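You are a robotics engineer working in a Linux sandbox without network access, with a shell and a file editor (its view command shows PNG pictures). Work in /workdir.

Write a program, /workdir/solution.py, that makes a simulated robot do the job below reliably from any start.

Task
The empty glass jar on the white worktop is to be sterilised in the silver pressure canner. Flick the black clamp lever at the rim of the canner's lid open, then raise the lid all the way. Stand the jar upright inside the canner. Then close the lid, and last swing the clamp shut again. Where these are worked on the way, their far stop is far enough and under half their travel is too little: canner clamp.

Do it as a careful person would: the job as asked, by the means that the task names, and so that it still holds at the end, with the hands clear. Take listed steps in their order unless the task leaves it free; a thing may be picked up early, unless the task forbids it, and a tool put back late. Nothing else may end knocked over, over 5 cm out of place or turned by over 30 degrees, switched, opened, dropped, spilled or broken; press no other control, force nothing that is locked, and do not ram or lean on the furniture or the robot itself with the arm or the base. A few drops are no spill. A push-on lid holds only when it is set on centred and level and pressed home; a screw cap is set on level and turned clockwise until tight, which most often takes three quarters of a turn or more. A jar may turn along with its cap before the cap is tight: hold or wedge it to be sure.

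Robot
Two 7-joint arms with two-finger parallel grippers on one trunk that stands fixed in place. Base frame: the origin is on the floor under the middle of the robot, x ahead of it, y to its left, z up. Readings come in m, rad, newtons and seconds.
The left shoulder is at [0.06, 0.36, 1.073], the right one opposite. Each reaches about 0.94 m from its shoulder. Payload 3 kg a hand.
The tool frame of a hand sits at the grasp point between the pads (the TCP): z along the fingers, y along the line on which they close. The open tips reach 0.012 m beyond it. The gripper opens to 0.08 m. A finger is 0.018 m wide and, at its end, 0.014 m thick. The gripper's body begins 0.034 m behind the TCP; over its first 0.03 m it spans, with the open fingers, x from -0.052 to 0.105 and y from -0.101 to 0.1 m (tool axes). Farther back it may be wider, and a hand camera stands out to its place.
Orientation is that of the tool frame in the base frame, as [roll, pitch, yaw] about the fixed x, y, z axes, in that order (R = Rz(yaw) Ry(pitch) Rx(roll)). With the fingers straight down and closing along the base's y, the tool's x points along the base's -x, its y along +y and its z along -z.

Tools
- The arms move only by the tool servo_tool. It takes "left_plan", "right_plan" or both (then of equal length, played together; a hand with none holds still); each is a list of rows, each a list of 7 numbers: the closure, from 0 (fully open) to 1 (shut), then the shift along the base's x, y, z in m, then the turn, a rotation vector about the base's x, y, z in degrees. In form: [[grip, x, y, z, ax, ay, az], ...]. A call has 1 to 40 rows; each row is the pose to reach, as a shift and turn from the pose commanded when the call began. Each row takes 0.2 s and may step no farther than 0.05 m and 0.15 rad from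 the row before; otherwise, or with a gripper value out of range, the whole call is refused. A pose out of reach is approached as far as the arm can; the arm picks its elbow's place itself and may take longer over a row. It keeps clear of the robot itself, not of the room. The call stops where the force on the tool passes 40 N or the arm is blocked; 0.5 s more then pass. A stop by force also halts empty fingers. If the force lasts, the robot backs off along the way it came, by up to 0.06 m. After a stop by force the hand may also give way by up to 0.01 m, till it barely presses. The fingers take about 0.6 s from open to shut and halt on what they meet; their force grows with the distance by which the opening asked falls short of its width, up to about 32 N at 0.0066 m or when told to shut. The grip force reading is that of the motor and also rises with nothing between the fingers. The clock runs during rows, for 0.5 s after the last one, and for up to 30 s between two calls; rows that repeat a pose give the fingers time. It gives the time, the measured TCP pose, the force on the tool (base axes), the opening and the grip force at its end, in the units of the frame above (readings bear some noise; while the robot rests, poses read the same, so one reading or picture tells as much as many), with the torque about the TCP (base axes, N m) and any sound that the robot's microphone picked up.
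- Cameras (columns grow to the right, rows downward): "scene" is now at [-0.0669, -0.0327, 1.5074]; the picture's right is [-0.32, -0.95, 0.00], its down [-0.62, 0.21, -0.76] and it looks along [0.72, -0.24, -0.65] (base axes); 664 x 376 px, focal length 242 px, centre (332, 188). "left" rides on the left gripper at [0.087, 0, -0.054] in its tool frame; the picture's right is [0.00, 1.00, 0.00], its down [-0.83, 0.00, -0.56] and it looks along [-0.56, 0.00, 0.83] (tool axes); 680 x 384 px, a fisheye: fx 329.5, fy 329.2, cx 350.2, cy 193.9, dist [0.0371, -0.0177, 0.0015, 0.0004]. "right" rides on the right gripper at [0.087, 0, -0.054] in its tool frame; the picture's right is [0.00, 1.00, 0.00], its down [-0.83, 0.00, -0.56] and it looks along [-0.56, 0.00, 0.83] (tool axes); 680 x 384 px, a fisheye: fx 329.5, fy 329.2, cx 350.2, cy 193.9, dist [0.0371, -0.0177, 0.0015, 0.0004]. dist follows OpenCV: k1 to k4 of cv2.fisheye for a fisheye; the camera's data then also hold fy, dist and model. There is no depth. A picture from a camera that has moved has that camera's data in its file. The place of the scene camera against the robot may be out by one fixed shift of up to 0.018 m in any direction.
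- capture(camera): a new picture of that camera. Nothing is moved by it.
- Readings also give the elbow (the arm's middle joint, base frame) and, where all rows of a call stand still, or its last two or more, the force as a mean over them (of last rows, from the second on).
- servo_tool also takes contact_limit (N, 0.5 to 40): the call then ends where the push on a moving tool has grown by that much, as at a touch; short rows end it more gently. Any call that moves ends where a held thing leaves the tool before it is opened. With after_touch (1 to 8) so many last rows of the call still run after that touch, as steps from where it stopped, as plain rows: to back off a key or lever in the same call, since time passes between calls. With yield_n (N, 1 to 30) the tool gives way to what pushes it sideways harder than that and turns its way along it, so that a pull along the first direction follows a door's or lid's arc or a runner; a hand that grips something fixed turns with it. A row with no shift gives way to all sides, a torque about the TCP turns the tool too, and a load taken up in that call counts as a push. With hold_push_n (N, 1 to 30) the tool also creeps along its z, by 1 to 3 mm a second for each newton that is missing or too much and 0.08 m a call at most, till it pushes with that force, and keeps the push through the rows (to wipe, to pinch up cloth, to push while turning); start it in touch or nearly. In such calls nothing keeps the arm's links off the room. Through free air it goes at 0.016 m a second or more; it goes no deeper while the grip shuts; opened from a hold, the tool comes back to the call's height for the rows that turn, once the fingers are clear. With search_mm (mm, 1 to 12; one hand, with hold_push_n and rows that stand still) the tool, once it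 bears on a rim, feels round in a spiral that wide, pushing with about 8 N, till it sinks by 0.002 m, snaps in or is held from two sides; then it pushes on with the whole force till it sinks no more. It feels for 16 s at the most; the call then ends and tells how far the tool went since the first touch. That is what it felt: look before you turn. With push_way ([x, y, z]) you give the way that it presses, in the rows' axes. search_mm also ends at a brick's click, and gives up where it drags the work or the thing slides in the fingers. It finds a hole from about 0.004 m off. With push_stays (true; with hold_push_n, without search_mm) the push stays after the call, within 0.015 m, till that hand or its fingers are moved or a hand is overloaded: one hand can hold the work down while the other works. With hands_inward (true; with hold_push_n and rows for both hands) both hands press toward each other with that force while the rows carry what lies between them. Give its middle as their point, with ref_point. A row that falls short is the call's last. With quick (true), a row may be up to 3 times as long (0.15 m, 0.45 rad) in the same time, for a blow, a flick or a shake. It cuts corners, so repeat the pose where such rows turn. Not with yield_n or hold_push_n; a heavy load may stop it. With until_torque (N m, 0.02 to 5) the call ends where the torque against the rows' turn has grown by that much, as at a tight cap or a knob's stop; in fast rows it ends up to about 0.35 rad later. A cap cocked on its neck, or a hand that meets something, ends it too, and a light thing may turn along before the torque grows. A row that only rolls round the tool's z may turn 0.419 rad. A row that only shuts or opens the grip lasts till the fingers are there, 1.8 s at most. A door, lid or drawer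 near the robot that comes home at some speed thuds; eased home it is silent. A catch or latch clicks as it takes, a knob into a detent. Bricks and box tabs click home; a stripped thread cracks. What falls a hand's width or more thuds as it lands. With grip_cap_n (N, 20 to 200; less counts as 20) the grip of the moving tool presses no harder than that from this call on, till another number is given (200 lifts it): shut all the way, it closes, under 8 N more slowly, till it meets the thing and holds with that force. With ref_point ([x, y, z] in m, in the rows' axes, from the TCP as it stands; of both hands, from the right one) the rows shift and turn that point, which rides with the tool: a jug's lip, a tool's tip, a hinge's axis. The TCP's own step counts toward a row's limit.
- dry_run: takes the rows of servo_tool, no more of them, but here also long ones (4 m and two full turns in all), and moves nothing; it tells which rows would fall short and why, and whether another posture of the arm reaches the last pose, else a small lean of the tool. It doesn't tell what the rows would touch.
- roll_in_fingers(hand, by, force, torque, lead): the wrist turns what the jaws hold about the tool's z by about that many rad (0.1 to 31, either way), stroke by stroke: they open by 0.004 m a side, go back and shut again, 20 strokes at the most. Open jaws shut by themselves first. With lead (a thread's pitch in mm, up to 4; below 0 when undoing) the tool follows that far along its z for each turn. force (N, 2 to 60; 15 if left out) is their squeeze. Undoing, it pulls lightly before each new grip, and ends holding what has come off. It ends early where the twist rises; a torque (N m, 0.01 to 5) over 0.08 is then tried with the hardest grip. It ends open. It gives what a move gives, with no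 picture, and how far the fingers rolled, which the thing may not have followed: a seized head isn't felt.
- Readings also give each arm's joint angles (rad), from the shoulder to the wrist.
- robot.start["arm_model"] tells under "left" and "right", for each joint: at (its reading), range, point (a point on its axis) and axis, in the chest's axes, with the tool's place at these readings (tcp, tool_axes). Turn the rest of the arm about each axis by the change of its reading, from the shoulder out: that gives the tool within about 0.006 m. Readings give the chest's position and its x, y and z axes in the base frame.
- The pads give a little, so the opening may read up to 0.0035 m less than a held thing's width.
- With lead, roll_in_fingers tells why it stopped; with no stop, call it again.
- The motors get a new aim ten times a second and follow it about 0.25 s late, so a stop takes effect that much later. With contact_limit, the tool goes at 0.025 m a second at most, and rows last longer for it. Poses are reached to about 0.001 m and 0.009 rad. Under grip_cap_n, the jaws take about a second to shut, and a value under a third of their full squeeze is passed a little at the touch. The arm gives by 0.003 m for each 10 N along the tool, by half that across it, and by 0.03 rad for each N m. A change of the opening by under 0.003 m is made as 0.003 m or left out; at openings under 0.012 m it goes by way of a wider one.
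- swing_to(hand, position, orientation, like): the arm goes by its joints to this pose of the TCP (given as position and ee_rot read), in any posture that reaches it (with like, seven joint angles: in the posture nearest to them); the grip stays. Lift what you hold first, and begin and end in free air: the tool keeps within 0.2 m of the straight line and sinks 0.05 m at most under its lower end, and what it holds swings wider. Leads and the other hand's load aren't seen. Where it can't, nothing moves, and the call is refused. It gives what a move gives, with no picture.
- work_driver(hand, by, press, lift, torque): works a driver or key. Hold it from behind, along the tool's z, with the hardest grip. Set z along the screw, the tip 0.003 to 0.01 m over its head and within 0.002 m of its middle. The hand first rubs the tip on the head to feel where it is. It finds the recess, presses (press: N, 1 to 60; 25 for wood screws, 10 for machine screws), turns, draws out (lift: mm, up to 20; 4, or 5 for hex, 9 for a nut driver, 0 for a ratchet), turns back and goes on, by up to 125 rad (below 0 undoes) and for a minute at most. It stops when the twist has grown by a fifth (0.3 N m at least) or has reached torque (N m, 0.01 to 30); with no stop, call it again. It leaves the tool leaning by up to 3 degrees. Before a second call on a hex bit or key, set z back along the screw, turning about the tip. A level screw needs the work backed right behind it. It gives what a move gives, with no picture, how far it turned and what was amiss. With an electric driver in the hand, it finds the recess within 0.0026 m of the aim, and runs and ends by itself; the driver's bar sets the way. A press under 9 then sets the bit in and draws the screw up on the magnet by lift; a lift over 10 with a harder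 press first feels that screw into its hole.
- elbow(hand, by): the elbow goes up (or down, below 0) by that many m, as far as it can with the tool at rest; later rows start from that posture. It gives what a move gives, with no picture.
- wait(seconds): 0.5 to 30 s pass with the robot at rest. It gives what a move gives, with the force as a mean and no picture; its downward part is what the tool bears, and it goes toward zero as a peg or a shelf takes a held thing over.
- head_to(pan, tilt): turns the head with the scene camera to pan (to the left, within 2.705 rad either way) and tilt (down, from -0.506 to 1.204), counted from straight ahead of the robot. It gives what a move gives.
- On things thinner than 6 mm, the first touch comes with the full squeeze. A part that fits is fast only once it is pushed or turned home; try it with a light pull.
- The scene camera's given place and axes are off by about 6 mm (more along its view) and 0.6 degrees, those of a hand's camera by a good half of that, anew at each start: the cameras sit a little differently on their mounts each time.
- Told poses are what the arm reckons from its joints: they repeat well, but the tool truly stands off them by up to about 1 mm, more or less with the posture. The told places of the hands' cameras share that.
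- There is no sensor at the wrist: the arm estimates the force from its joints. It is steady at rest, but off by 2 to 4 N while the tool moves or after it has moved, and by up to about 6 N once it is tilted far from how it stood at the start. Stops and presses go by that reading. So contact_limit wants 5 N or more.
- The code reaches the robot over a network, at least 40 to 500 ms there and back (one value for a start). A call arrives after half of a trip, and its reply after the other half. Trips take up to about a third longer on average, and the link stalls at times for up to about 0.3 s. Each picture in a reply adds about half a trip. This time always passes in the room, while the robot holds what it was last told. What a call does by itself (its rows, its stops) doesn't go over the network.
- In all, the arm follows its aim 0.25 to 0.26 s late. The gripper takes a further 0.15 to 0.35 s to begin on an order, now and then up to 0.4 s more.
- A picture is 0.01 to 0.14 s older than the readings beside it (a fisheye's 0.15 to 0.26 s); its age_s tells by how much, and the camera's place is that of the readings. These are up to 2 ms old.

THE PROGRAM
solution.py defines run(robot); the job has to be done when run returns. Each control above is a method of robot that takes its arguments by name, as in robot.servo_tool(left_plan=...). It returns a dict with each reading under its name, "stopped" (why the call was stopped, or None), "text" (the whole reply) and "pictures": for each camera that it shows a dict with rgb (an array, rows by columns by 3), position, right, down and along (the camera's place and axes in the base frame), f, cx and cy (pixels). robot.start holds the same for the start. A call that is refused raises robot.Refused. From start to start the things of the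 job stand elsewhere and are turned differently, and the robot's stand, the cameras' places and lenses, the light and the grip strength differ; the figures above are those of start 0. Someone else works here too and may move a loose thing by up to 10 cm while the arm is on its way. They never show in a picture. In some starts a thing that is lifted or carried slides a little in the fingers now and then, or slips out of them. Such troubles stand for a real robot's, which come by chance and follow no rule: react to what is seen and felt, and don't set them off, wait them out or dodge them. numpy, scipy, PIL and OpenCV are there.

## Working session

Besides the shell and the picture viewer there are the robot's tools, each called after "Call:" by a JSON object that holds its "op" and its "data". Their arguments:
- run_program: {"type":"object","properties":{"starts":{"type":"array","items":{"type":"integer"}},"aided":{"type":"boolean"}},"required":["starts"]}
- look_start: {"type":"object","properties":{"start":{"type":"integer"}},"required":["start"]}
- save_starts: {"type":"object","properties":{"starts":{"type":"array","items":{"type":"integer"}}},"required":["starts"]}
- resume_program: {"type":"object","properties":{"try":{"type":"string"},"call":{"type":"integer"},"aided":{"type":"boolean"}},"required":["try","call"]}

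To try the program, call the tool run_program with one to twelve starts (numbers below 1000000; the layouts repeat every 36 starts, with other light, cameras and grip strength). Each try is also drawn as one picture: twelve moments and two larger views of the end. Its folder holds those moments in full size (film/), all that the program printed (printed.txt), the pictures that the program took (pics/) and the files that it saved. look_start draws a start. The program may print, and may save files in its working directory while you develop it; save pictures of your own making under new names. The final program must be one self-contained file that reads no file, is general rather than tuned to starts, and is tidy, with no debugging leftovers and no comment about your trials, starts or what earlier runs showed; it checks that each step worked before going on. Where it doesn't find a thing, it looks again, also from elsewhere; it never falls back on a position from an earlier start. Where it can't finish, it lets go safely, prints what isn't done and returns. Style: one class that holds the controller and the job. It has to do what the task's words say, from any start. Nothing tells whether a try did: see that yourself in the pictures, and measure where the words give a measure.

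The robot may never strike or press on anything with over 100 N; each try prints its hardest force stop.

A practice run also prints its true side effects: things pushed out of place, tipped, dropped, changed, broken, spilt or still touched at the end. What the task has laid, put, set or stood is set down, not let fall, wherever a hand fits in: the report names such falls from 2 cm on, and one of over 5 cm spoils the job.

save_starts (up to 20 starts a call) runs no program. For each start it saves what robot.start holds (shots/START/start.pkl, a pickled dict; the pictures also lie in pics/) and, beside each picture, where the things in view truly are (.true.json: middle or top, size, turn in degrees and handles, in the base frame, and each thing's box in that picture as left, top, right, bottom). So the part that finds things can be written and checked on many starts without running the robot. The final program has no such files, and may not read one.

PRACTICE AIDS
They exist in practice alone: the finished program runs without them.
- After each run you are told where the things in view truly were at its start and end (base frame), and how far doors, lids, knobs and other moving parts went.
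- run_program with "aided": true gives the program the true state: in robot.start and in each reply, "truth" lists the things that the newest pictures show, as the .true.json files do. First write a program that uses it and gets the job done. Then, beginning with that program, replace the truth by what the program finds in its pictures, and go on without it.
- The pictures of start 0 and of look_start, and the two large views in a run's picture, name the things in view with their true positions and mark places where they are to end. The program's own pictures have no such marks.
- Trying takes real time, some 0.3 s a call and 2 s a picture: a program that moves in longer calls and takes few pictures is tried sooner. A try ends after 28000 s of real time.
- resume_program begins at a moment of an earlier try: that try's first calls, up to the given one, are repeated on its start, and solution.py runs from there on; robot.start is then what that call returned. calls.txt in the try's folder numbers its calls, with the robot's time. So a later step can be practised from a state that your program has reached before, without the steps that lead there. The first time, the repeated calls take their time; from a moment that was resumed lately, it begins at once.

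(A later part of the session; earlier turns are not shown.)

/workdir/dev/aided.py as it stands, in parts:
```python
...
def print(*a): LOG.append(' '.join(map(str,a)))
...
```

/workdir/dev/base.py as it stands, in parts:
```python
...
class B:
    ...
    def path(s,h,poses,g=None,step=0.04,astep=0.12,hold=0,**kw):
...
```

Call:
{"op": "run_program", "data": {"starts": [1,4,7,10,11,22,25,28,30,32], "aided": true}}

```text
start 1: the program ran to its end; ended at 183 s after 79 calls; force stops 0; side effects: none; picture: runs/009_start1/film.png
truly, at the start (base frame, m): canner clamp middle [0.423, 0.257, 1.094], turned to 0.0 degrees (shut 0.0, open 90.0); canner lid middle [0.55, 0.257, 1.08], turned to -0.0 degrees (shut 0.0, open 100.0); cream jar middle [0.464, -0.218, 0.959], turned 92.0 degrees; canner vent middle [0.545, 0.197, 1.1], turned to -0.0 degrees (shut 0.0, open 50.0); nutmeg tin middle [0.806, -0.038, 1.391], turned -98.0 degrees; allspice tin middle [0.809, -0.113, 1.391], turned -81.0 degrees; baking dresser left door middle [0.739, 0.054, 1.631], turned to 0.0 degrees (shut 0.0, open 105.0); ginger tin middle [0.808, 0.106, 1.391], turned -76.0 degrees; cinnamon tin middle [0.809, 0.18, 1.391], turned -85.0 degrees; flour cupboard door middle [0.739, 0.425, 1.761], turned to 0.0 degrees (shut 0.0, open 88.0)
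truly, at the end (base frame, m): canner clamp middle [0.423, 0.256, 1.094], turned to 0.0 degrees (shut 0.0, open 90.0); canner lid middle [0.679, 0.259, 1.2], turned to 90.1 degrees (shut 0.0, open 100.0); cream jar middle [0.549, 0.257, 0.965], turned 86.0 degrees; pressure canner top [0.55, 0.258, 0.905], turned -89.0 degrees; kitchen scale tare button middle [0.464, -0.435, 0.919], slid to -0.0 (shut 0.0, open 0.002)
truly, parts that move: canner clamp turns from 0 (shut) to 90 (open) degrees: 0 at the start, 0 to 90 on the way, 0 at the end; canner lid turns from 0 (shut) to 100 (open) degrees: -0 at the start, -0 to 97.8 on the way, 90.1 at the end; canner vent turns from 0 (shut) to 50 (open) degrees: -0 at the start, -0 to 0.1 on the way, 0.1 at the end; baking dresser left door turns from 0 (shut) to 105 (open) degrees: 0 at the start, 0 to 0 on the way, 0 at the end; flour cupboard door turns from 0 (shut) to 88 (open) degrees: 0 at the start, 0 to 0 on the way, 0 at the end; kitchen scale tare button slides from 0 (shut) to 2 (open) mm: -0 at the start, -0 to -0 on the way, -0 at the end; baking left drawer slides from 0 (shut) to 345 (open) mm: 0 at the start, 0 to 0 on the way, 0 at the end; baking right drawer slides from 0 (shut) to 345 (open) mm: 0 at the start, 0 to 0 on the way, 0 at the end

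start 4: the program ran to its end; ended at 188 s after 81 calls; force stops 0; side effects: none; picture: runs/009_start4/film.png
truly, at the start (base frame, m): canner clamp middle [0.372, 0.15, 1.094], turned to 0.0 degrees (shut 0.0, open 90.0); canner lid middle [0.499, 0.15, 1.08], turned to -0.0 degrees (shut 0.0, open 100.0); cream jar middle [0.563, -0.179, 0.959], turned -172.0 degrees; canner vent middle [0.494, 0.09, 1.1], turned to -0.0 degrees (shut 0.0, open 50.0); baking dresser left door middle [0.739, 0.104, 1.631], turned to 0.0 degrees (shut 0.0, open 105.0)
truly, at the end (base frame, m): canner clamp middle [0.374, 0.145, 1.094], turned to 0.0 degrees (shut 0.0, open 90.0); canner lid middle [0.501, 0.148, 1.08], turned to -0.0 degrees (shut 0.0, open 100.0); kitchen scale tare button middle [0.464, -0.385, 0.919], slid to -0.0 (shut 0.0, open 0.002)
truly, parts that move: canner clamp turns from 0 (shut) to 90 (open) degrees: 0 at the start, 0 to 90 on the way, 0 at the end; canner lid turns from 0 (shut) to 100 (open) degrees: -0 at the start, -0 to 100 on the way, -0 at the end; canner vent turns from 0 (shut) to 50 (open) degrees: -0 at the start, -0 to 0.1 on the way, 0 at the end; baking dresser left door turns from 0 (shut) to 105 (open) degrees: 0 at the start, 0 to 0 on the way, 0 at the end; kitchen scale tare button slides from 0 (shut) to 2 (open) mm: -0 at the start, -0 to -0 on the way, -0 at the end; baking left drawer slides from 0 (shut) to 345 (open) mm: 0 at the start, 0 to 0 on the way, 0 at the end; baking right drawer slides from 0 (shut) to 345 (open) mm: 0 at the start, 0 to 0 on the way, 0 at the end

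start 7: the program ran to its end; ended at 208 s after 81 calls; force stops 0; side effects: none; picture: runs/009_start7/film.png
truly, at the start (base frame, m): canner clamp middle [0.473, 0.066, 1.094], turned to 0.0 degrees (shut 0.0, open 90.0); canner lid middle [0.6, 0.066, 1.08], turned to -0.0 degrees (shut 0.0, open 100.0); cream jar middle [0.683, -0.217, 0.959], turned 38.0 degrees; canner vent middle [0.595, 0.006, 1.1], turned to -0.0 degrees (shut 0.0, open 50.0); cinnamon tin middle [0.859, 0.18, 1.391], turned -85.0 degrees; ginger tin middle [0.858, 0.106, 1.391], turned -76.0 degrees; baking dresser left door middle [0.789, 0.054, 1.631], turned to 0.0 degrees (shut 0.0, open 105.0); cloves tin middle [0.856, 0.032, 1.391], turned -102.0 degrees
truly, at the end (base frame, m): canner clamp middle [0.471, 0.065, 1.094], turned to 0.0 degrees (shut 0.0, open 90.0); canner lid middle [0.598, 0.065, 1.08], turned to -0.0 degrees (shut 0.0, open 100.0)
truly, parts that move: canner clamp turns from 0 (shut) to 90 (open) degrees: 0 at the start, 0 to 90 on the way, 0 at the end; canner lid turns from 0 (shut) to 100 (open) degrees: -0 at the start, -0 to 100 on the way, -0 at the end; canner vent turns from 0 (shut) to 50 (open) degrees: -0 at the start, -0 to 0.1 on the way, 0 at the end; baking dresser left door turns from 0 (shut) to 105 (open) degrees: 0 at the start, 0 to 0 on the way, 0 at the end; baking left drawer slides from 0 (shut) to 345 (open) mm: 0 at the start, 0 to 0 on the way, 0 at the end; baking right drawer slides from 0 (shut) to 345 (open) mm: 0 at the start, 0 to 0 on the way, 0 at the end; kitchen scale tare button slides from 0 (shut) to 2 (open) mm: -0 at the start, -0 to -0 on the way, -0 at the end

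start 10: the program ran to its end; ended at 182 s after 79 calls; force stops 0; side effects: cream jar tipped; canner was pushed out of place; cream jar was dropped, not set down; picture: runs/009_start10/film.png
truly, at the start (base frame, m): canner clamp middle [0.554, 0.1, 1.094], turned to 0.0 degrees (shut 0.0, open 90.0); canner lid middle [0.681, 0.1, 1.08], turned to -0.0 degrees (shut 0.0, open 100.0); cream jar middle [0.594, -0.157, 0.959], turned -75.0 degrees; canner vent middle [0.676, 0.04, 1.1], turned to -0.0 degrees (shut 0.0, open 50.0)
truly, at the end (base frame, m): canner clamp middle [0.613, 0.234, 1.094], turned to 0.0 degrees (shut 0.0, open 90.0); canner lid middle [0.88, 0.156, 1.197], turned to 100.0 degrees (shut 0.0, open 100.0); cream jar middle [0.597, -0.168, 0.937], turned -5.0 degrees; pressure canner top [0.735, 0.199, 0.905], turned -106.0 degrees
truly, parts that move: canner clamp turns from 0 (shut) to 90 (open) degrees: 0 at the start, 0 to 90 on the way, 0 at the end; canner lid turns from 0 (shut) to 100 (open) degrees: -0 at the start, -0 to 100 on the way, 100 at the end; canner vent turns from 0 (shut) to 50 (open) degrees: -0 at the start, -0 to -0 on the way, 0 at the end; baking left drawer slides from 0 (shut) to 345 (open) mm: 0 at the start, 0 to 0 on the way, 0 at the end; baking right drawer slides from 0 (shut) to 345 (open) mm: 0 at the start, 0 to 0 on the way, 0 at the end; baking dresser left door turns from 0 (shut) to 105 (open) degrees: 0 at the start, 0 to 0 on the way, 0 at the end; kitchen scale tare button slides from 0 (shut) to 2 (open) mm: -0 at the start, -0 to -0 on the way, -0 at the end

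start 11: the program crashed; ended at 94 s after 76 calls; force stops 0; side effects: canner lid is still touched; picture: runs/009_start11/film.png
truly, at the start (base frame, m): canner clamp middle [0.473, 0.299, 1.094], turned to 0.0 degrees (shut 0.0, open 90.0); canner lid middle [0.6, 0.299, 1.08], turned to -0.0 degrees (shut 0.0, open 100.0); cream jar middle [0.562, -0.075, 0.959], turned 158.0 degrees; canner vent middle [0.595, 0.239, 1.1], turned to -0.0 degrees (shut 0.0, open 50.0)
truly, at the end (base frame, m): canner clamp middle [0.469, 0.304, 1.094], turned to 90.0 degrees (shut 0.0, open 90.0); canner lid middle [0.638, 0.3, 1.165], turned to 44.0 degrees (shut 0.0, open 100.0); cream jar middle [0.562, -0.075, 0.959], turned 158.0 degrees; canner vent middle [0.649, 0.24, 1.184], turned to 0.1 degrees (shut 0.0, open 50.0); pressure canner middle [0.596, 0.3, 0.985], turned -90.0 degrees; ginger tin middle [0.858, 0.106, 1.391], turned -76.0 degrees; cloves tin middle [0.856, 0.032, 1.391], turned -102.0 degrees; rolling pin middle [0.81, 0.049, 0.928], turned 92.0 degrees; nutmeg tin middle [0.856, -0.037, 1.391], turned -98.0 degrees; allspice tin middle [0.859, -0.113, 1.391], turned -81.0 degrees
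truly, parts that move: canner clamp turns from 0 (shut) to 90 (open) degrees: 0 at the start, 0 to 90 on the way, 90 at the end; canner lid turns from 0 (shut) to 100 (open) degrees: -0 at the start, -0 to 45.5 on the way, 44 at the end; canner vent turns from 0 (shut) to 50 (open) degrees: -0 at the start, -0 to 0.1 on the way, 0.1 at the end; baking left drawer slides from 0 (shut) to 345 (open) mm: 0 at the start, 0 to 0 on the way, 0 at the end; sifter crank turns from 0 (shut) to 360 (open) degrees: 0 at the start, 0 to 0 on the way, 0 at the end
Traceback (most recent call last):
  File "solution.py", line 180, in run
    try: j.run()
         ~~~~~^^
  File "solution.py", line 176, in run
    s.jar(); s.measure('open_jar')
    ~~~~~^^
  File "solution.py", line 161, in jar
    J,yaw=s.pick(h)
    ^^^^^
TypeError: cannot unpack non-iterable NoneType object

start 22: the program ran to its end; ended at 203 s after 81 calls; force stops 0; side effects: none; picture: runs/009_start22/film.png
truly, at the start (base frame, m): canner clamp middle [0.423, -0.053, 1.094], turned to 0.0 degrees (shut 0.0, open 90.0); canner lid middle [0.55, -0.053, 1.08], turned to -0.0 degrees (shut 0.0, open 100.0); cream jar middle [0.526, -0.266, 0.959], turned 96.0 degrees; baking dresser right door middle [0.739, -0.354, 1.631], turned to 0.0 degrees (shut 0.0, open 105.0); cinnamon tin middle [0.808, 0.13, 1.391], turned -85.0 degrees; baking dresser left door middle [0.739, 0.004, 1.631], turned to 0.0 degrees (shut 0.0, open 105.0); ginger tin middle [0.808, 0.056, 1.391], turned -76.0 degrees; canner vent middle [0.545, -0.113, 1.1], turned to -0.0 degrees (shut 0.0, open 50.0); paprika tin middle [0.807, -0.238, 1.391], turned -76.0 degrees; mustard tin middle [0.808,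 -0.312, 1.391], turned -88.0 degrees; sage tin middle [0.807, -0.389, 1.391], turned -97.0 degrees; cloves tin middle [0.806, -0.018, 1.391], turned -102.0 degrees; allspice tin middle [0.809, -0.163, 1.391], turned -81.0 degrees
truly, at the end (base frame, m): canner clamp middle [0.422, -0.05, 1.094], turned to 0.0 degrees (shut 0.0, open 90.0); canner lid middle [0.549, -0.052, 1.08], turned to -0.0 degrees (shut 0.0, open 100.0); kitchen scale tare button middle [0.464, -0.485, 0.919], slid to -0.0 (shut 0.0, open 0.002); canner vent middle [0.543, -0.112, 1.1], turned to 0.0 degrees (shut 0.0, open 50.0)
truly, parts that move: canner clamp turns from 0 (shut) to 90 (open) degrees: 0 at the start, 0 to 90 on the way, 0 at the end; canner lid turns from 0 (shut) to 100 (open) degrees: -0 at the start, -0 to 100 on the way, -0 at the end; baking dresser right door turns from 0 (shut) to 105 (open) degrees: 0 at the start, 0 to 0 on the way, 0 at the end; baking dresser left door turns from 0 (shut) to 105 (open) degrees: 0 at the start, 0 to 0 on the way, 0 at the end; canner vent turns from 0 (shut) to 50 (open) degrees: -0 at the start, -0 to 0.1 on the way, 0 at the end; kitchen scale tare button slides from 0 (shut) to 2 (open) mm: -0 at the start, -0 to -0 on the way, -0 at the end; baking right drawer slides from 0 (shut) to 345 (open) mm: 0 at the start, 0 to 0 on the way, 0 at the end; baking left drawer slides from 0 (shut) to 345 (open) mm: 0 at the start, 0 to 0 on the way, 0 at the end

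start 25: the program crashed; ended at 142 s after 71 calls; force stops 0; side effects: none; picture: runs/009_start25/film.png
truly, at the start (base frame, m): canner clamp middle [0.523, 0.214, 1.094], turned to 0.0 degrees (shut 0.0, open 90.0); canner lid middle [0.65, 0.214, 1.08], turned to -0.0 degrees (shut 0.0, open 100.0); cream jar middle [0.757, -0.155, 0.959], turned -23.0 degrees
truly, at the end (base frame, m): canner clamp middle [0.518, 0.217, 1.094], turned to 90.0 degrees (shut 0.0, open 90.0); canner lid middle [0.742, 0.215, 1.196], turned to 73.0 degrees (shut 0.0, open 100.0); cream jar middle [0.766, -0.085, 0.959], turned -23.0 degrees; pressure canner top [0.649, 0.214, 0.905], turned -90.0 degrees; rolling pin middle [0.86, -0.036, 0.928], turned 92.0 degrees; kitchen scale middle [0.65, -0.33, 0.909], turned -90.0 degrees; pressure canner middle [0.645, 0.214, 0.985], turned -90.0 degrees; allspice tin middle [0.909, -0.063, 1.391], turned -81.0 degrees; paprika tin middle [0.907, -0.138, 1.391], turned -76.0 degrees; nutmeg tin middle [0.906, 0.012, 1.391], turned -98.0 degrees; kitchen scale tare button middle [0.564, -0.385, 0.919], slid to -0.0 (shut 0.0, open 0.002); mustard tin middle [0.908, -0.212, 1.391], turned -88.0 degrees; cloves tin middle [0.906, 0.082, 1.391], turned -102.0 degrees; baking right drawer middle [0.698, -0.179, 0.772], slid to 0.0 (shut 0.0, open 0.345); sage tin middle [0.907, -0.289, 1.391], turned -97.0 degrees; popcorn lid middle [1.03, -0.1, 1.016], turned 90.0 degrees
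truly, parts that move: canner clamp turns from 0 (shut) to 90 (open) degrees: 0 at the start, 0 to 90 on the way, 90 at the end; canner lid turns from 0 (shut) to 100 (open) degrees: -0 at the start, -0 to 73 on the way, 73 at the end; canner vent turns from 0 (shut) to 50 (open) degrees: -0 at the start, -0 to -0 on the way, 0 at the end; baking left drawer slides from 0 (shut) to 345 (open) mm: 0 at the start, 0 to 0 on the way, 0 at the end; baking dresser left door turns from 0 (shut) to 105 (open) degrees: 0 at the start, 0 to 0 on the way, 0 at the end; kitchen scale tare button slides from 0 (shut) to 2 (open) mm: -0 at the start, -0 to -0 on the way, -0 at the end; baking right drawer slides from 0 (shut) to 345 (open) mm: 0 at the start, 0 to 0 on the way, 0 at the end
Traceback (most recent call last):
  File "solution.py", line 180, in run
    try: j.run()
         ~~~~~^^
  File "solution.py", line 176, in run
    s.jar(); s.measure('open_jar')
    ~~~~~^^
  File "solution.py", line 154, in jar
    J,yaw=s.pick('right')
    ^^^^^
TypeError: cannot unpack non-iterable NoneType object

start 28: the program crashed; ended at 109 s after 76 calls; force stops 0; side effects: none; picture: runs/009_start28/film.png
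truly, at the start (base frame, m): canner clamp middle [0.473, 0.229, 1.094], turned to 0.0 degrees (shut 0.0, open 90.0); canner lid middle [0.6, 0.229, 1.08], turned to -0.0 degrees (shut 0.0, open 100.0); cream jar middle [0.696, -0.023, 0.959], turned -95.0 degrees; canner vent middle [0.595, 0.169, 1.1], turned to -0.0 degrees (shut 0.0, open 50.0)
truly, at the end (base frame, m): canner clamp middle [0.467, 0.232, 1.094], turned to 90.0 degrees (shut 0.0, open 90.0); canner lid middle [0.724, 0.231, 1.2], turned to 87.9 degrees (shut 0.0, open 100.0); cream jar middle [0.696, -0.023, 0.959], turned -95.0 degrees; canner vent middle [0.744, 0.171, 1.206], turned to 0.0 degrees (shut 0.0, open 50.0); cinnamon tin middle [0.858, 0.13, 1.391], turned -85.0 degrees; flour lid middle [0.98, 0.13, 1.056], turned 90.0 degrees; allspice tin middle [0.859, -0.163, 1.391], turned -81.0 degrees; rolling pin middle [0.81, -0.021, 0.928], turned 92.0 degrees; coffee lid middle [0.98, -0.035, 1.036], turned 90.0 degrees; pressure canner middle [0.594, 0.229, 0.985], turned -89.0 degrees; flour canister middle [0.98, 0.13, 0.97], turned -90.0 degrees; paprika tin middle [0.857, -0.238, 1.391], turned -76.0 degrees; baking dresser left door middle [0.789, 0.004, 1.631], turned to 0.0 degrees (shut 0.0, open 105.0); coffee canister middle [0.98, -0.035, 0.96], turned -90.0 degrees; mustard tin middle [0.858, -0.312, 1.391], turned -88.0 degrees; popcorn lid middle [0.98, -0.2, 1.016], turned 90.0 degrees
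truly, parts that move: canner clamp turns from 0 (shut) to 90 (open) degrees: 0 at the start, 0 to 90 on the way, 90 at the end; canner lid turns from 0 (shut) to 100 (open) degrees: -0 at the start, -0 to 87.9 on the way, 87.9 at the end; canner vent turns from 0 (shut) to 50 (open) degrees: -0 at the start, -0 to -0 on the way, 0 at the end; baking left drawer slides from 0 (shut) to 345 (open) mm: 0 at the start, 0 to 0 on the way, 0 at the end; baking dresser left door turns from 0 (shut) to 105 (open) degrees: 0 at the start, 0 to 0 on the way, 0 at the end
Traceback (most recent call last):
  File "solution.py", line 180, in run
    try: j.run()
         ~~~~~^^
  File "solution.py", line 176, in run
    s.jar(); s.measure('open_jar')
    ~~~~~^^
  File "solution.py", line 161, in jar
    J,yaw=s.pick(h)
    ^^^^^
TypeError: cannot unpack non-iterable NoneType object

start 30: the program ran to its end; ended at 191 s after 81 calls; force stops 0; side effects: none; picture: runs/009_start30/film.png
truly, at the start (base frame, m): canner clamp middle [0.423, 0.087, 1.094], turned to 0.0 degrees (shut 0.0, open 90.0); canner lid middle [0.55, 0.087, 1.08], turned to -0.0 degrees (shut 0.0, open 100.0); cream jar middle [0.42, -0.126, 0.959], turned -3.0 degrees; baking dresser left door middle [0.739, 0.104, 1.631], turned to 0.0 degrees (shut 0.0, open 105.0)
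truly, at the end (base frame, m): canner clamp middle [0.423, 0.084, 1.094], turned to 7.8 degrees (shut 0.0, open 90.0); canner lid middle [0.55, 0.086, 1.08], turned to -0.0 degrees (shut 0.0, open 100.0); kitchen scale tare button middle [0.464, -0.385, 0.919], slid to -0.0 (shut 0.0, open 0.002)
truly, parts that move: canner clamp turns from 0 (shut) to 90 (open) degrees: 0 at the start, 0 to 84 on the way, 7.8 at the end; canner lid turns from 0 (shut) to 100 (open) degrees: -0 at the start, -0 to 100 on the way, -0 at the end; baking dresser left door turns from 0 (shut) to 105 (open) degrees: 0 at the start, 0 to 0 on the way, 0 at the end; canner vent turns from 0 (shut) to 50 (open) degrees: -0 at the start, -0 to 0.1 on the way, 0 at the end; kitchen scale tare button slides from 0 (shut) to 2 (open) mm: -0 at the start, -0 to -0 on the way, -0 at the end; baking right drawer slides from 0 (shut) to 345 (open) mm: 0 at the start, 0 to 0 on the way, 0 at the end; baking left drawer slides from 0 (shut) to 345 (open) mm: 0 at the start, 0 to 0 on the way, 0 at the end; baking dresser right door turns from 0 (shut) to 105 (open) degrees: 0 at the start, 0 to 0 on the way, 0 at the end

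start 32: the program ran to its end; ended at 226 s after 96 calls; force stops 0; side effects: none; picture: runs/009_start32/film.png
truly, at the start (base frame, m): canner clamp middle [0.423, 0.273, 1.094], turned to 0.0 degrees (shut 0.0, open 90.0); canner lid middle [0.55, 0.273, 1.08], turned to -0.0 degrees (shut 0.0, open 100.0); cream jar middle [0.658, -0.131, 0.959], turned -93.0 degrees; canner vent middle [0.545, 0.213, 1.1], turned to -0.0 degrees (shut 0.0, open 50.0)
truly, at the end (base frame, m): canner clamp middle [0.422, 0.272, 1.094], turned to 4.5 degrees (shut 0.0, open 90.0); canner lid middle [0.67, 0.274, 1.2], turned to 85.9 degrees (shut 0.0, open 100.0); cream jar middle [0.549, 0.273, 0.965], turned -77.0 degrees; pressure canner top [0.549, 0.273, 0.905], turned -89.0 degrees; kitchen scale tare button middle [0.464, -0.435, 0.919], slid to -0.0 (shut 0.0, open 0.002)
truly, parts that move: canner clamp turns from 0 (shut) to 90 (open) degrees: 0 at the start, 0 to 83.4 on the way, 4.5 at the end; canner lid turns from 0 (shut) to 100 (open) degrees: -0 at the start, -0 to 85.9 on the way, 85.9 at the end; canner vent turns from 0 (shut) to 50 (open) degrees: -0 at the start, -0 to -0 on the way, 0 at the end; kitchen scale tare button slides from 0 (shut) to 2 (open) mm: -0 at the start, -0 to -0 on the way, -0 at the end; baking left drawer slides from 0 (shut) to 345 (open) mm: 0 at the start, 0 to 0 on the way, 0 at the end; baking dresser left door turns from 0 (shut) to 105 (open) degrees: 0 at the start, 0 to 0 on the way, 0 at the end; baking right drawer slides from 0 (shut) to 345 (open) mm: 0 at the start, 0 to 0 on the way, 0 at the end; sifter crank turns from 0 (shut) to 360 (open) degrees: 0 at the start, 0 to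 0 on the way, 0 at the end
```

```bash
cd /workdir; f(){ echo "== $1"; grep -n '!!' runs/009_start$1/log.txt | grep -v 'as much as was asked' | sed 's/T \[[^]]*\]//' | cut -c1-330 | head -$2; }; f 1 3; f 10 6; f 11 3; f 25 3; f 28 3; f 32 3; f 4 3; f 7 3; f 22 3; f 30 3; grep -h "^turn" runs/009_start*/log.txt | cut -c1-140
```

```text
== 1
27:!!lid96    64.2 r [0.6772, 0.1623, 1.2498] err [-19.1  -1.7   1.1] 5.9 F [0.8, -2.8, 1.2]  op 0.0192 0.2 q [2.86, -1.21, -1.56, 1.43, 0.22, 0.41, -1.42]   right hand out of reach, approached as far as the arm can: row 21 (row 21: joint 1 at its end (1 is at the shoulder); short by 0.01 m and 0.052 rad)
28:!!lid100   65.1 r [0.6785, 0.1612, 1.2503] err [-32.8  -2.8   4.1] 10.4 F [-0.9, -2.2, 1.1]  op 0.0192 0.4 q [2.86, -1.21, -1.56, 1.43, 0.22, 0.42, -1.41]   right hand out of reach, approached as far as the arm can: row 1 (row 1: joint 1 at its end (1 is at the shoulder); short by 0.021 m and 0.122 rad)
56:!!edge     122.6 r [0.7086, 0.1372, 1.2475] err [  1.3 -26.8   0.7] 0.3 F [2.5, -4.9, 3.7]  op 0.05 0.0 q [2.85, -1.23, -1.57, 1.34, 0.19, 0.51, -1.24]   right hand out of reach, approached as far as the arm can: row 2 (row 2: joint 1 at its end (1 is at the shoulder); short by 0.008 m and 0.0 rad)
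== 10
27:!!lid96    67.1 r [0.8102, 0.0062, 1.2499] err [-17.1  -0.8   1.2] 5.5 F [-2.0, 1.4, 1.0]  op 0.0195 0.5 q [2.86, -1.31, -1.57, 0.92, 0.09, 0.93, -1.36]   right hand out of reach, approached as far as the arm can: row 21 (row 21: joint 1 at its end (1 is at the shoulder); short by 0.008 m and 0.052 rad)
28:!!lid100   68.1 r [0.8111, 0.0057, 1.2505] err [-31.2  -1.3   4.3] 10.2 F [-2.7, 1.1, 0.7]  op 0.0193 0.0 q [2.86, -1.33, -1.53, 0.92, 0.03, 0.92, -1.33]   right hand out of reach, approached as far as the arm can: row 1 (row 1: joint 1 at its end (1 is at the shoulder); short by 0.019 m and 0.105 rad)
30:!!leave    71.4 r [0.8168, -0.0059, 1.2488] err [486.8 414.1 -81.2] 118.3 F [-2.0, 0.5, 0.8]  op 0.0503 0.0 q [2.86, -1.33, -1.54, 0.89, 0.04, 0.95, -1.31]   right hand out of reach, approached as far as the arm can: row 1 (row 1: joint 1 at its end (1 is at the shoulder); short by 0.015 m and 0.052 rad)
36:!!over jar 80.3 l [0.5607, -0.1575, 1.1889] err [-33.3  -0.5 128.9] 20.3 F [0.6, -2.0, 0.2]  op 0.0799 0.1 q [0.59, 0.57, 0.35, 1.0, -0.18, 1.53, 1.59]   left hand out of reach, approached as far as the arm can: row 7 (row 7: the arm would meet the other arm; short by 0.014 m and 0.105 rad)
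43:!!carry    94.3 l [0.5952, -0.1562, 1.1036] err [ -84.8 -256.2 -101.4] 2.7 F [0.5, -1.0, -3.2]  op 0.0661 39.1 q [0.61, 0.65, 0.25, 1.08, -0.16, 1.39, 1.9]   left hand out of reach, approached as far as the arm can: row 3 (row 3: the arm would meet the other arm; short by 0.014 m and 0.017 rad)
45:!!lower    95.8 l [0.595, -0.1563, 1.1035] err [ -85.  -256.3   48.5] 2.7 F [0.4, -0.8, -3.2]  op 0.0661 39.3 q [0.61, 0.65, 0.25, 1.08, -0.16, 1.39, 1.9]   left hand out of reach, approached as far as the arm can: row 1 (row 1: the arm would meet the other arm; short by 0.028 m and 0.0 rad)
== 11
27:!!lid96    56.4 r [0.6039, 0.2061, 1.2017] err [-142.4   -0.9  -47. ] 50.4 F [-5.5, 0.9, -4.6]  op 0.0194 1.5 q [2.86, -1.26, -1.53, 1.67, 0.28, 0.18, -2.32]   right hand out of reach, approached as far as the arm can: row 6 (row 6: joint 1 at its end (1 is at the shoulder); short by 0.007 m and 0.035 rad)
28:!!lid100   57.2 r [0.606, 0.2051, 1.2029] err [-155.3   -1.9  -43.3] 54.5 F [-5.8, 0.6, -2.4]  op 0.0194 0.8 q [2.86, -1.26, -1.54, 1.66, 0.29, 0.19, -2.3]   right hand out of reach, approached as far as the arm can: row 1 (row 1: joint 1 at its end (1 is at the shoulder); short by 0.02 m and 0.105 rad)
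30:!!leave    59.4 r [0.6169, 0.1998, 1.2062] err [ 286.9  619.8 -123.8] 144.6 F [-4.5, 2.5, -2.3]  op 0.0508 1.5 q [2.85, -1.27, -1.54, 1.64, 0.22, 0.21, -2.17]   right hand out of reach, approached as far as the arm can: row 1 (row 1: joint 1 at its end (1 is at the shoulder); short by 0.008 m and 0.052 rad)
== 25
27:!!lid96    63.6 r [0.728, 0.1203, 1.2428] err [-69.2  -1.9  -5.9] 22.9 F [3.5, 2.0, -1.3]  op 0.0194 0.2 q [2.86, -1.29, -1.54, 1.28, 0.09, 0.58, -1.67]   right hand out of reach, approached as far as the arm can: row 15 (row 15: joint 1 at its end (1 is at the shoulder); short by 0.006 m and 0.035 rad)
28:!!lid100   64.6 r [0.7287, 0.12, 1.2435] err [-83.6  -2.4  -2.7] 27.5 F [1.0, 2.3, -1.2]  op 0.0194 0.8 q [2.86, -1.29, -1.54, 1.27, 0.09, 0.58, -1.66]   right hand out of reach, approached as far as the arm can: row 1 (row 1: joint 1 at its end (1 is at the shoulder); short by 0.017 m and 0.105 rad)
30:!!leave    67.1 r [0.7317, 0.1178, 1.2436] err [401.7 537.8 -86.4] 129.8 F [4.7, 1.5, -2.0]  op 0.0496 0.1 q [2.86, -1.29, -1.54, 1.26, 0.1, 0.59, -1.65]   right hand out of reach, approached as far as the arm can: row 1 (row 1: joint 1 at its end (1 is at the shoulder); short by 0.021 m and 0.105 rad)
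== 28
27:!!lid96    61.2 r [0.7108, 0.1354, 1.249] err [-36.4  -1.8   0.3] 11.8 F [-1.2, 0.5, -2.2]  op 0.0192 0.0 q [2.86, -1.25, -1.56, 1.33, 0.16, 0.53, -1.5]   right hand out of reach, approached as far as the arm can: row 19 (row 19: joint 1 at its end (1 is at the shoulder); short by 0.009 m and 0.052 rad)
28:!!lid100   62.1 r [0.7111, 0.1344, 1.2502] err [-51.2  -3.    4. ] 16.9 F [-1.7, 0.7, -2.4]  op 0.0192 0.1 q [2.85, -1.27, -1.54, 1.33, 0.11, 0.53, -1.47]   right hand out of reach, approached as far as the arm can: row 1 (row 1: joint 1 at its end (1 is at the shoulder); short by 0.019 m and 0.105 rad)
30:!!leave    65.2 r [0.7521, 0.0949, 1.2471] err [422.1 514.9 -82.9] 116.0 F [-0.3, 0.6, -0.5]  op 0.0502 0.0 q [2.86, -1.31, -1.53, 1.18, 0.06, 0.68, -1.22]   right hand out of reach, approached as far as the arm can: row 3 (row 3: joint 1 at its end (1 is at the shoulder); short by 0.01 m and 0.052 rad)
== 32
27:!!lid96    67.1 r [0.6504, 0.1795, 1.2481] err [-46.8  -1.7  -0.6] 15.2 F [1.0, 4.3, 0.6]  op 0.019 0.2 q [2.86, -1.2, -1.55, 1.5, 0.25, 0.35, -1.61]   right hand out of reach, approached as far as the arm can: row 18 (row 18: joint 1 at its end (1 is at the shoulder); short by 0.011 m and 0.052 rad)
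28:!!lid100   68.2 r [0.6522, 0.1781, 1.2477] err [-60.1  -3.3   1.5] 19.6 F [0.9, 4.1, -0.1]  op 0.019 0.1 q [2.85, -1.18, -1.56, 1.5, 0.3, 0.36, -1.62]   right hand out of reach, approached as far as the arm can: row 1 (row 1: joint 1 at its end (1 is at the shoulder); short by 0.015 m and 0.087 rad)
44:!!relay    102.4 r [0.5472, -0.0421, 1.0413] err [ 55.5 -44.3   1.3] 0.3 F [1.2, 2.2, -0.2]  op 0.0 17.0 q [0.68, 0.13, -0.1, 1.99, 0.02, 1.03, -1.27] stopped in row 6 (right hand): the held thing left the tool; the commanded pose is now the measured one 
== 4
== 7
== 22
== 30
turn       25.0 l [0.4189, 0.2574, 1.1069] err [-0.1  0.4 -0.1] 0.9 F [-0.5, -0.2, 0.8] T [-0.15, 0.04, -0.6] op 0.0084 31.0 q [0.44, -0.58,
turn       171.6 l [0.4187, 0.2562, 1.1069] err [-0.3 -0.2 -0.1] 0.8 F [-0.4, 0.1, -0.2] T [-0.06, 0.11, 0.74] op 0.0086 31.1 q [0.92, -0.68
turn       25.4 l [0.55, 0.1002, 1.1072] err [0.  0.2 0.2] 1.3 F [1.0, -0.3, 1.6] T [0.11, 0.08, -0.73] op 0.0084 38.8 q [0.21, -0.0, 0.27, 
turn       169.9 l [0.6095, 0.2354, 1.108] err [ 0.3 -0.3  1. ] 1.3 F [1.5, 1.2, 0.8] T [-0.07, 0.3, 0.82] op 0.0083 38.8 q [0.17, 0.02, 0.0
turn       22.9 l [0.4688, 0.2982, 1.1067] err [-0.2 -0.8 -0.3] 1.3 F [-0.8, -0.5, 1.7] T [0.03, -0.14, -0.72] op 0.0083 38.4 q [0.32, -0.44
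turn       25.9 l [0.4183, -0.0533, 1.107] err [-0.7 -0.3  0. ] 1.1 F [-2.2, -0.4, -0.2] T [0.06, 0.02, -0.75] op 0.0085 31.7 q [0.53, -0.03
turn       190.3 l [0.4211, -0.051, 1.1067] err [ 2.1  1.  -0.3] 1.2 F [-0.5, 2.1, 1.4] T [-0.21, -0.02, 0.68] op 0.0083 32.0 q [0.51, -0.03
turn       25.4 l [0.5187, 0.2134, 1.1072] err [-0.3 -0.6  0.2] 1.7 F [-1.7, -3.5, -0.7] T [-0.01, -0.01, -0.94] op 0.0081 44.9 q [0.33, -0.
turn       23.1 l [0.4687, 0.2281, 1.1069] err [-0.3 -0.9 -0.1] 1.5 F [-1.6, -3.7, -0.1] T [0.08, -0.11, -0.87] op 0.0082 45.2 q [0.36, -0.3
turn       24.8 l [0.4191, 0.0868, 1.1069] err [ 0.1 -0.2 -0.1] 0.8 F [1.0, 2.0, 0.9] T [-0.02, 0.09, -0.55] op 0.0105 29.4 q [0.45, -0.32, 
turn       178.2 l [0.4215, 0.0845, 1.1061] err [ 2.4  1.6 -0.9] 1.3 F [1.3, -0.4, -0.3] T [-0.04, 0.14, 0.65] op 0.0109 28.7 q [0.62, -0.31
turn       26.4 l [0.4185, 0.2723, 1.1069] err [-0.5 -0.7 -0.1] 1.2 F [-3.1, 0.5, 0.4] T [-0.04, -0.04, -0.6] op 0.0105 30.1 q [0.34, -0.58,
turn       213.4 l [0.4171, 0.2712, 1.1071] err [-0.9 -0.2  0.1] 1.0 F [0.4, 0.3, 1.3] T [0.07, 0.05, 0.77] op 0.0099 30.1 q [0.83, -0.68, -
turn       23.5 l [0.3676, 0.15, 1.107] err [-0.4  0.   0. ] 1.5 F [0.1, -1.3, 0.9] T [0.08, 0.15, -0.74] op 0.0082 40.8 q [0.62, -0.57, -0.
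turn       176.1 l [0.3675, 0.1458, 1.1067] err [-0.6  0.9 -0.3] 1.5 F [-5.1, 2.2, 1.2] T [0.14, 0.09, 0.96] op 0.0084 41.2 q [0.9, -0.58, -
turn       26.4 l [0.4689, 0.0651, 1.1071] err [-0.1 -0.9  0.1] 1.6 F [0.4, -1.2, 0.8] T [0.0, -0.01, -0.81] op 0.0082 44.7 q [0.33, -0.16, 
turn       193.9 l [0.4694, 0.0648, 1.1067] err [ 1.3  1.9 -0.3] 1.2 F [1.0, 2.6, -0.3] T [0.06, 0.04, 0.74] op 0.008 44.6 q [0.42, -0.16, 0
```

```bash
cd /workdir; cat > dev/kin.py <<'E'
import numpy as np,pickle
from scipy.spatial.transform import Rotation as Rot
from scipy.optimize import least_squares
M=pickle.load(open('/workdir/shots/0/start.pkl','rb'))['arm_model']
def fk(h,q,full=False):
    m=M[h]; R=np.eye(3); t=np.zeros(3); pts=[]; axs=[]
    for i in range(7):
        a=np.array(m['axis'][i]); a/=np.linalg.norm(a); p=np.array(m['point'][i])
        pts.append(R@p+t+[0,0,1.073]); axs.append(R@a)
        Ri=Rot.from_rotvec(a*(q[i]-m['at'][i])).as_matrix()
        t=R@(p-Ri@p)+t; R=R@Ri
    P=R@np.array(m['tcp'])+t+[0,0,1.073]; T=R@np.array(m['tool_axes']).T
    return (P,T,np.array(pts),np.array(axs)) if full else (P,T)
def ik(h,P,T,q0,w=0.003):
    lo,hi=np.array(M[h]['range']).T
    def f(q):
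        p,t=fk(h,q); return np.r_[p-P,0.2*Rot.from_matrix(t@T.T).as_rotvec(),w*(q-q0)]
    r=least_squares(f,np.clip(q0,lo+1e-3,hi-1e-3),bounds=(lo,hi)); return r.x,np.linalg.norm(r.fun[:6])
def turn(axis,deg): return Rot.from_euler(axis,deg,degrees=True).as_matrix()
def down(yaw=0,pitch=0): return turn('z',yaw)@turn('y',180-pitch)
E
cat > dev/t3.py <<'E'
import sys; sys.path.insert(0,'dev')
from kin import *
np.set_printoptions(precision=2,suppress=True,linewidth=200)
side=lambda a: turn('y',a-90)@down(90,90)
q0,e=ik('right',np.array([0.33,-0.42,1.33]),down(),np.array([0,-0.7,-0.1,2,0,1.9,0]));print(q0,e)
for P in ([0.42,-0.25,1.3],[0.45,-0.3,1.33],[0.45,-0.36,1.36]):
  for a in (90,):
    q1,e=ik('right',np.array(P),side(a),np.array([-1.0,1.0,1.3,2.3,0,0.6,-1.6]));print(P,q1,e,fk('right',q1,True)[2][3])
    for t in np.linspace(0,1,6):
        p,T,pts,_=fk('right',q0+(q1-q0)*t,True); print('    ',p,T[:,2],'elbow',pts[3],'wrist',pts[5])
H=np.array([0.125,0,1.075])
for C in ([0.5,0.15],[0.55,-0.053],[0.68,0.1],[0.6,0.3],[0.55,0.33],[0.65,0.214],[0.7,0.3]):
    q=np.array([-1.076,1.487,1.735,2.311,-0.023,0.33,-2.409])
    for a in (30,65,101):
        P=np.array([*C,0])+H+turn('y',a)@np.array([-0.175,-0.093,0.003])
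        q,e=ik('right',P,side(a),q); pts=fk('right',q,True)[2]
        print(C,a,q,round(e,4),'elbow',pts[3],'wrist',pts[5]-[C[0],C[1],0])
E
python3 dev/t3.py; sed -n '33,52p' runs/009_start32/log.txt | sed 's/ q \[.*\] / /; s/T \[[^]]*\]//' | cut -c1-200
```

```text
[ 0.01 -0.78 -0.12  2.08 -0.08  1.84 -0.1 ] 1.0264720790516181e-05
[0.42, -0.25, 1.3] [-1.82  1.55  2.15  2.6   0.22  0.75 -1.17] 6.157146007034682e-05 [ 0.05 -0.68  1.12]
     [ 0.33 -0.42  1.33] [-0.  0. -1.] elbow [-0.1  -0.37  1.36] wrist [ 0.24 -0.41  1.54]
     [ 0.45 -0.37  1.13] [-0.36 -0.11 -0.93] elbow [ 0.05 -0.33  1.4 ] wrist [ 0.44 -0.34  1.36]
     [ 0.44 -0.31  0.94] [-0.62  0.08 -0.78] elbow [ 0.18 -0.39  1.38] wrist [ 0.5  -0.34  1.15]
     [ 0.41 -0.2   0.9 ] [-0.65  0.45 -0.61] elbow [ 0.22 -0.51  1.31] wrist [ 0.47 -0.32  1.07]
     [ 0.43 -0.14  1.06] [-0.42  0.83 -0.36] elbow [ 0.17 -0.62  1.23] wrist [ 0.44 -0.35  1.14]
     [ 0.42 -0.25  1.3 ] [-0.  1.  0.] elbow [ 0.05 -0.68  1.12] wrist [ 0.34 -0.46  1.27]
[0.45, -0.3, 1.33] [-1.81  1.5   2.15  2.41  0.24  0.91 -1.17] 5.108888366179381e-05 [ 0.05 -0.68  1.14]
     [ 0.33 -0.42  1.33] [-0.  0. -1.] elbow [-0.1  -0.37  1.36] wrist [ 0.24 -0.41  1.54]
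     [ 0.45 -0.37  1.15] [-0.35 -0.11 -0.93] elbow [ 0.04 -0.33  1.4 ] wrist [ 0.44 -0.34  1.38]
     [ 0.46 -0.32  0.97] [-0.6   0.08 -0.8 ] elbow [ 0.17 -0.38  1.38] wrist [ 0.51 -0.34  1.18]
     [ 0.44 -0.21  0.93] [-0.63  0.45 -0.63] elbow [ 0.22 -0.5   1.32] wrist [ 0.51 -0.34  1.1 ]
     [ 0.47 -0.17  1.08] [-0.41  0.83 -0.37] elbow [ 0.17 -0.62  1.24] wrist [ 0.48 -0.38  1.17]
     [ 0.45 -0.3   1.33] [-0.  1.  0.] elbow [ 0.05 -0.68  1.14] wrist [ 0.37 -0.51  1.3 ]
[0.45, -0.36, 1.36] [-1.86  1.48  2.16  2.27  0.26  1.08 -1.14] 4.802474441130871e-05 [ 0.04 -0.68  1.15]
     [ 0.33 -0.42  1.33] [-0.  0. -1.] elbow [-0.1  -0.37  1.36] wrist [ 0.24 -0.41  1.54]
     [ 0.45 -0.37  1.17] [-0.35 -0.1  -0.93] elbow [ 0.04 -0.32  1.4 ] wrist [ 0.44 -0.34  1.39]
     [ 0.47 -0.32  0.99] [-0.6   0.09 -0.79] elbow [ 0.17 -0.38  1.38] wrist [ 0.52 -0.35  1.21]
     [ 0.46 -0.23  0.96] [-0.63  0.47 -0.62] elbow [ 0.22 -0.5   1.32] wrist [ 0.53 -0.36  1.13]
     [ 0.5  -0.21  1.11] [-0.4   0.84 -0.36] elbow [ 0.16 -0.62  1.24] wrist [ 0.5  -0.42  1.2 ]
     [ 0.45 -0.36  1.36] [-0.  1.  0.] elbow [ 0.04 -0.68  1.15] wrist [ 0.37 -0.57  1.32]
[0.5, 0.15] 30 [-0.84  1.42  1.73  2.45 -0.01 -0.05 -2.39] 0.0 elbow [ 0.33 -0.54  1.13] wrist [-0.11 -0.3   1.15]
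[0.5, 0.15] 65 [-0.79  1.26  1.8   2.15  0.27  0.18 -1.9 ] 0.0 elbow [ 0.32 -0.51  1.19] wrist [-0.03 -0.3   1.23]
[0.5, 0.15] 101 [-0.63  1.14  1.65  1.74  0.43  0.45 -1.37] 0.0001 elbow [ 0.34 -0.46  1.21] wrist [ 0.07 -0.3   1.25]
[0.55, -0.053] 30 [-1.4   1.55  1.76  2.49 -0.02  0.48 -2.41] 0.0 elbow [ 0.19 -0.66  1.1 ] wrist [-0.11 -0.3   1.15]
[0.55, -0.053] 65 [-1.24  1.34  1.83  2.15  0.22  0.61 -1.87] 0.0 elbow [ 0.23 -0.62  1.17] wrist [-0.03 -0.3   1.22]
[0.55, -0.053] 101 [-0.98  1.2   1.67  1.7   0.34  0.82 -1.32] 0.0001 elbow [ 0.29 -0.56  1.19] wrist [ 0.07 -0.3   1.24]
[0.68, 0.1] 30 [-0.77  1.48  1.68  1.92 -0.04  0.41 -2.44] 0.0 elbow [ 0.34 -0.52  1.11] wrist [-0.11 -0.3   1.15]
[0.68, 0.1] 65 [-0.59  1.29  1.64  1.5   0.16  0.64 -1.86] 0.0001 elbow [ 0.36 -0.46  1.17] wrist [-0.03 -0.3   1.22]
[0.68, 0.1] 101 [-0.04  1.34  1.53  0.48  0.05  1.1  -1.17] 0.008 elbow [ 0.37 -0.29  1.14] wrist [ 0.06 -0.3   1.23]
[0.6, 0.3] 30 [-0.31  1.41  1.63  1.81 -0.03  0.07 -2.42] 0.0 elbow [ 0.38 -0.38  1.13] wrist [-0.11 -0.3   1.15]
[0.6, 0.3] 65 [-0.19  1.24  1.57  1.42  0.19  0.33 -1.86] 0.0001 elbow [ 0.37 -0.34  1.18] wrist [-0.03 -0.3   1.22]
[0.6, 0.3] 101 [ 0.27  1.32  1.46  0.48  0.06  0.81 -1.15] 0.0085 elbow [ 0.34 -0.2   1.14] wrist [ 0.07 -0.3   1.22]
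[0.55, 0.33] 30 [-0.25  1.38  1.62  1.88 -0.02 -0.06 -2.41] 0.0 elbow [ 0.38 -0.36  1.14] wrist [-0.11 -0.3   1.15]
[0.55, 0.33] 65 [-0.18  1.21  1.59  1.54  0.24  0.2  -1.89] 0.0001 elbow [ 0.37 -0.33  1.19] wrist [-0.03 -0.3   1.22]
[0.55, 0.33] 101 [ 0.12  1.21  1.38  0.88  0.27  0.59 -1.23] 0.0002 elbow [ 0.35 -0.24  1.17] wrist [ 0.07 -0.3   1.23]
[0.65, 0.214] 30 [-0.51  1.44  1.65  1.85 -0.04  0.23 -2.43] 0.0 elbow [ 0.37 -0.44  1.12] wrist [-0.11 -0.3   1.15]
[0.65, 0.214] 65 [-0.36  1.27  1.6   1.43  0.16  0.49 -1.86] 0.0001 elbow [ 0.37 -0.39  1.17] wrist [-0.03 -0.3   1.22]
[0.65, 0.214] 101 [ 0.13  1.34  1.51  0.47  0.04  0.93 -1.16] 0.0132 elbow [ 0.35 -0.24  1.14] wrist [ 0.06 -0.3   1.22]
[0.7, 0.3] 30 [-0.17  1.45  1.61  1.4  -0.06  0.35 -2.43] 0.0001 elbow [ 0.38 -0.33  1.12] wrist [-0.11 -0.3   1.15]
[0.7, 0.3] 65 [ 0.24  1.35  1.52  0.52 -0.01  0.81 -1.78] 0.0015 elbow [ 0.34 -0.21  1.14] wrist [-0.03 -0.3   1.21]
[0.7, 0.3] 101 [ 0.25  1.36  1.52  0.47  0.    0.67 -1.17] 0.0818 elbow [ 0.34 -0.2   1.13] wrist [-0.02 -0.31  1.21]
hand left 0.7996872849236004 0.773747374793608
park       82.9 l [0.3294, 0.4399, 1.33] err [-0.6 -0.1  0. ] 0.1 F [1.1, -1.6, 0.7]  op 0.0799 0.0  
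jar look   86.0 r [0.4988, -0.1302, 1.2505] err [-0.2  0.8  0.5] 0.2 F [-0.1, 1.3, -0.2]  op 0.0799 0.1  
   look jar_wide lid [0.674, 0.274, 1.075] [-0.01, 1.0, 0.0] 85.9 clamp 83.4 jar [0.658, -0.131, 0.959] 0
over jar   91.8 r [0.6576, -0.1311, 1.0605] err [-0.4 -0.1  0.5] 0.3 F [0.8, 1.2, 0.1]  op 0.0799 0.1  
   look jar_near lid [0.674, 0.274, 1.075] [-0.01, 1.0, 0.0] 85.9 clamp 83.4 jar [0.658, -0.131, 0.959] 0
jar        95.3 r [0.6581, -0.1311, 1.0117] err [ 0.1 -0.1  0.7] 0.3 F [-0.5, 0.5, 1.2]  op 0.0799 0.0  
grip       97.5 r [0.6579, -0.1309, 1.0159] err [-0.1  0.1  4.9] 0.2 F [-1.9, 0.9, 7.5]  op 0.0687 28.9  
   look jar_gripped lid [0.674, 0.274, 1.075] [-0.01, 1.0, 0.0] 85.9 clamp 83.4 jar [0.658, -0.131, 0.959] 0
lift       99.6 r [0.6578, -0.1309, 1.0409] err [-0.2  0.1  0.9] 0.1 F [0.4, 1.5, -2.4]  op 0.0687 29.1  
   look jar_lifted lid [0.674, 0.274, 1.075] [-0.01, 1.0, 0.0] 85.9 clamp 83.4 jar [0.658, -0.131, 0.984] 0
!!relay    102.4 r [0.5472, -0.0421, 1.0413] err [ 55.5 -44.3   1.3] 0.3 F [1.2, 2.2, -0.2]  op 0.0 17.0 stopped in row 6 (right hand): the held thing left the tool; the commanded pose is now the meas
set        106.6 r [0.4914, 0.0024, 1.0002] err [-0.3  0.2  0.2] 0.1 F [-0.4, 2.8, 2.6]  op 0.0 22.4  
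grip       108.7 r [0.4915, 0.0022, 1.0004] err [-0.2  0.   0.4] 0.1 F [-0.3, 2.8, 2.7]  op 0.0799 0.1  
up         110.4 r [0.4911, 0.0023, 1.07] err [-0.6  0.1  0. ] 0.1 F [-0.4, 0.8, 0.1]  op 0.0799 0.1  
   look jar_near lid [0.674, 0.274, 1.075] [-0.01, 1.0, 0.0] 85.9 clamp 83.4 jar [0.602, -0.071, 0.959] 0
up         112.7 r [0.492, 0.0018, 1.2008] err [ 0.3 -0.4  0.8] 0.0 F [0.2, 1.9, 0.7]  op 0.0799 0.0  
park       116.6 r [0.3294, -0.4204, 1.3302] err [-0.6 -0.4  0.2] 0.5 F [-0.6, 2.4, -0.4]  op 0.0799 0.1  
jar look   120.7 l [0.4984, -0.071, 1.2496] err [-0.6  0.  -0.4] 0.2 F [0.0, 0.8, 0.3]  op 0.0799 0.0  
   look jar_wide lid [0.674, 0.274, 1.075] [-0.01, 1.0, 0.0] 85.9 clamp 83.4 jar [0.602, -0.071, 0.959] 0
```

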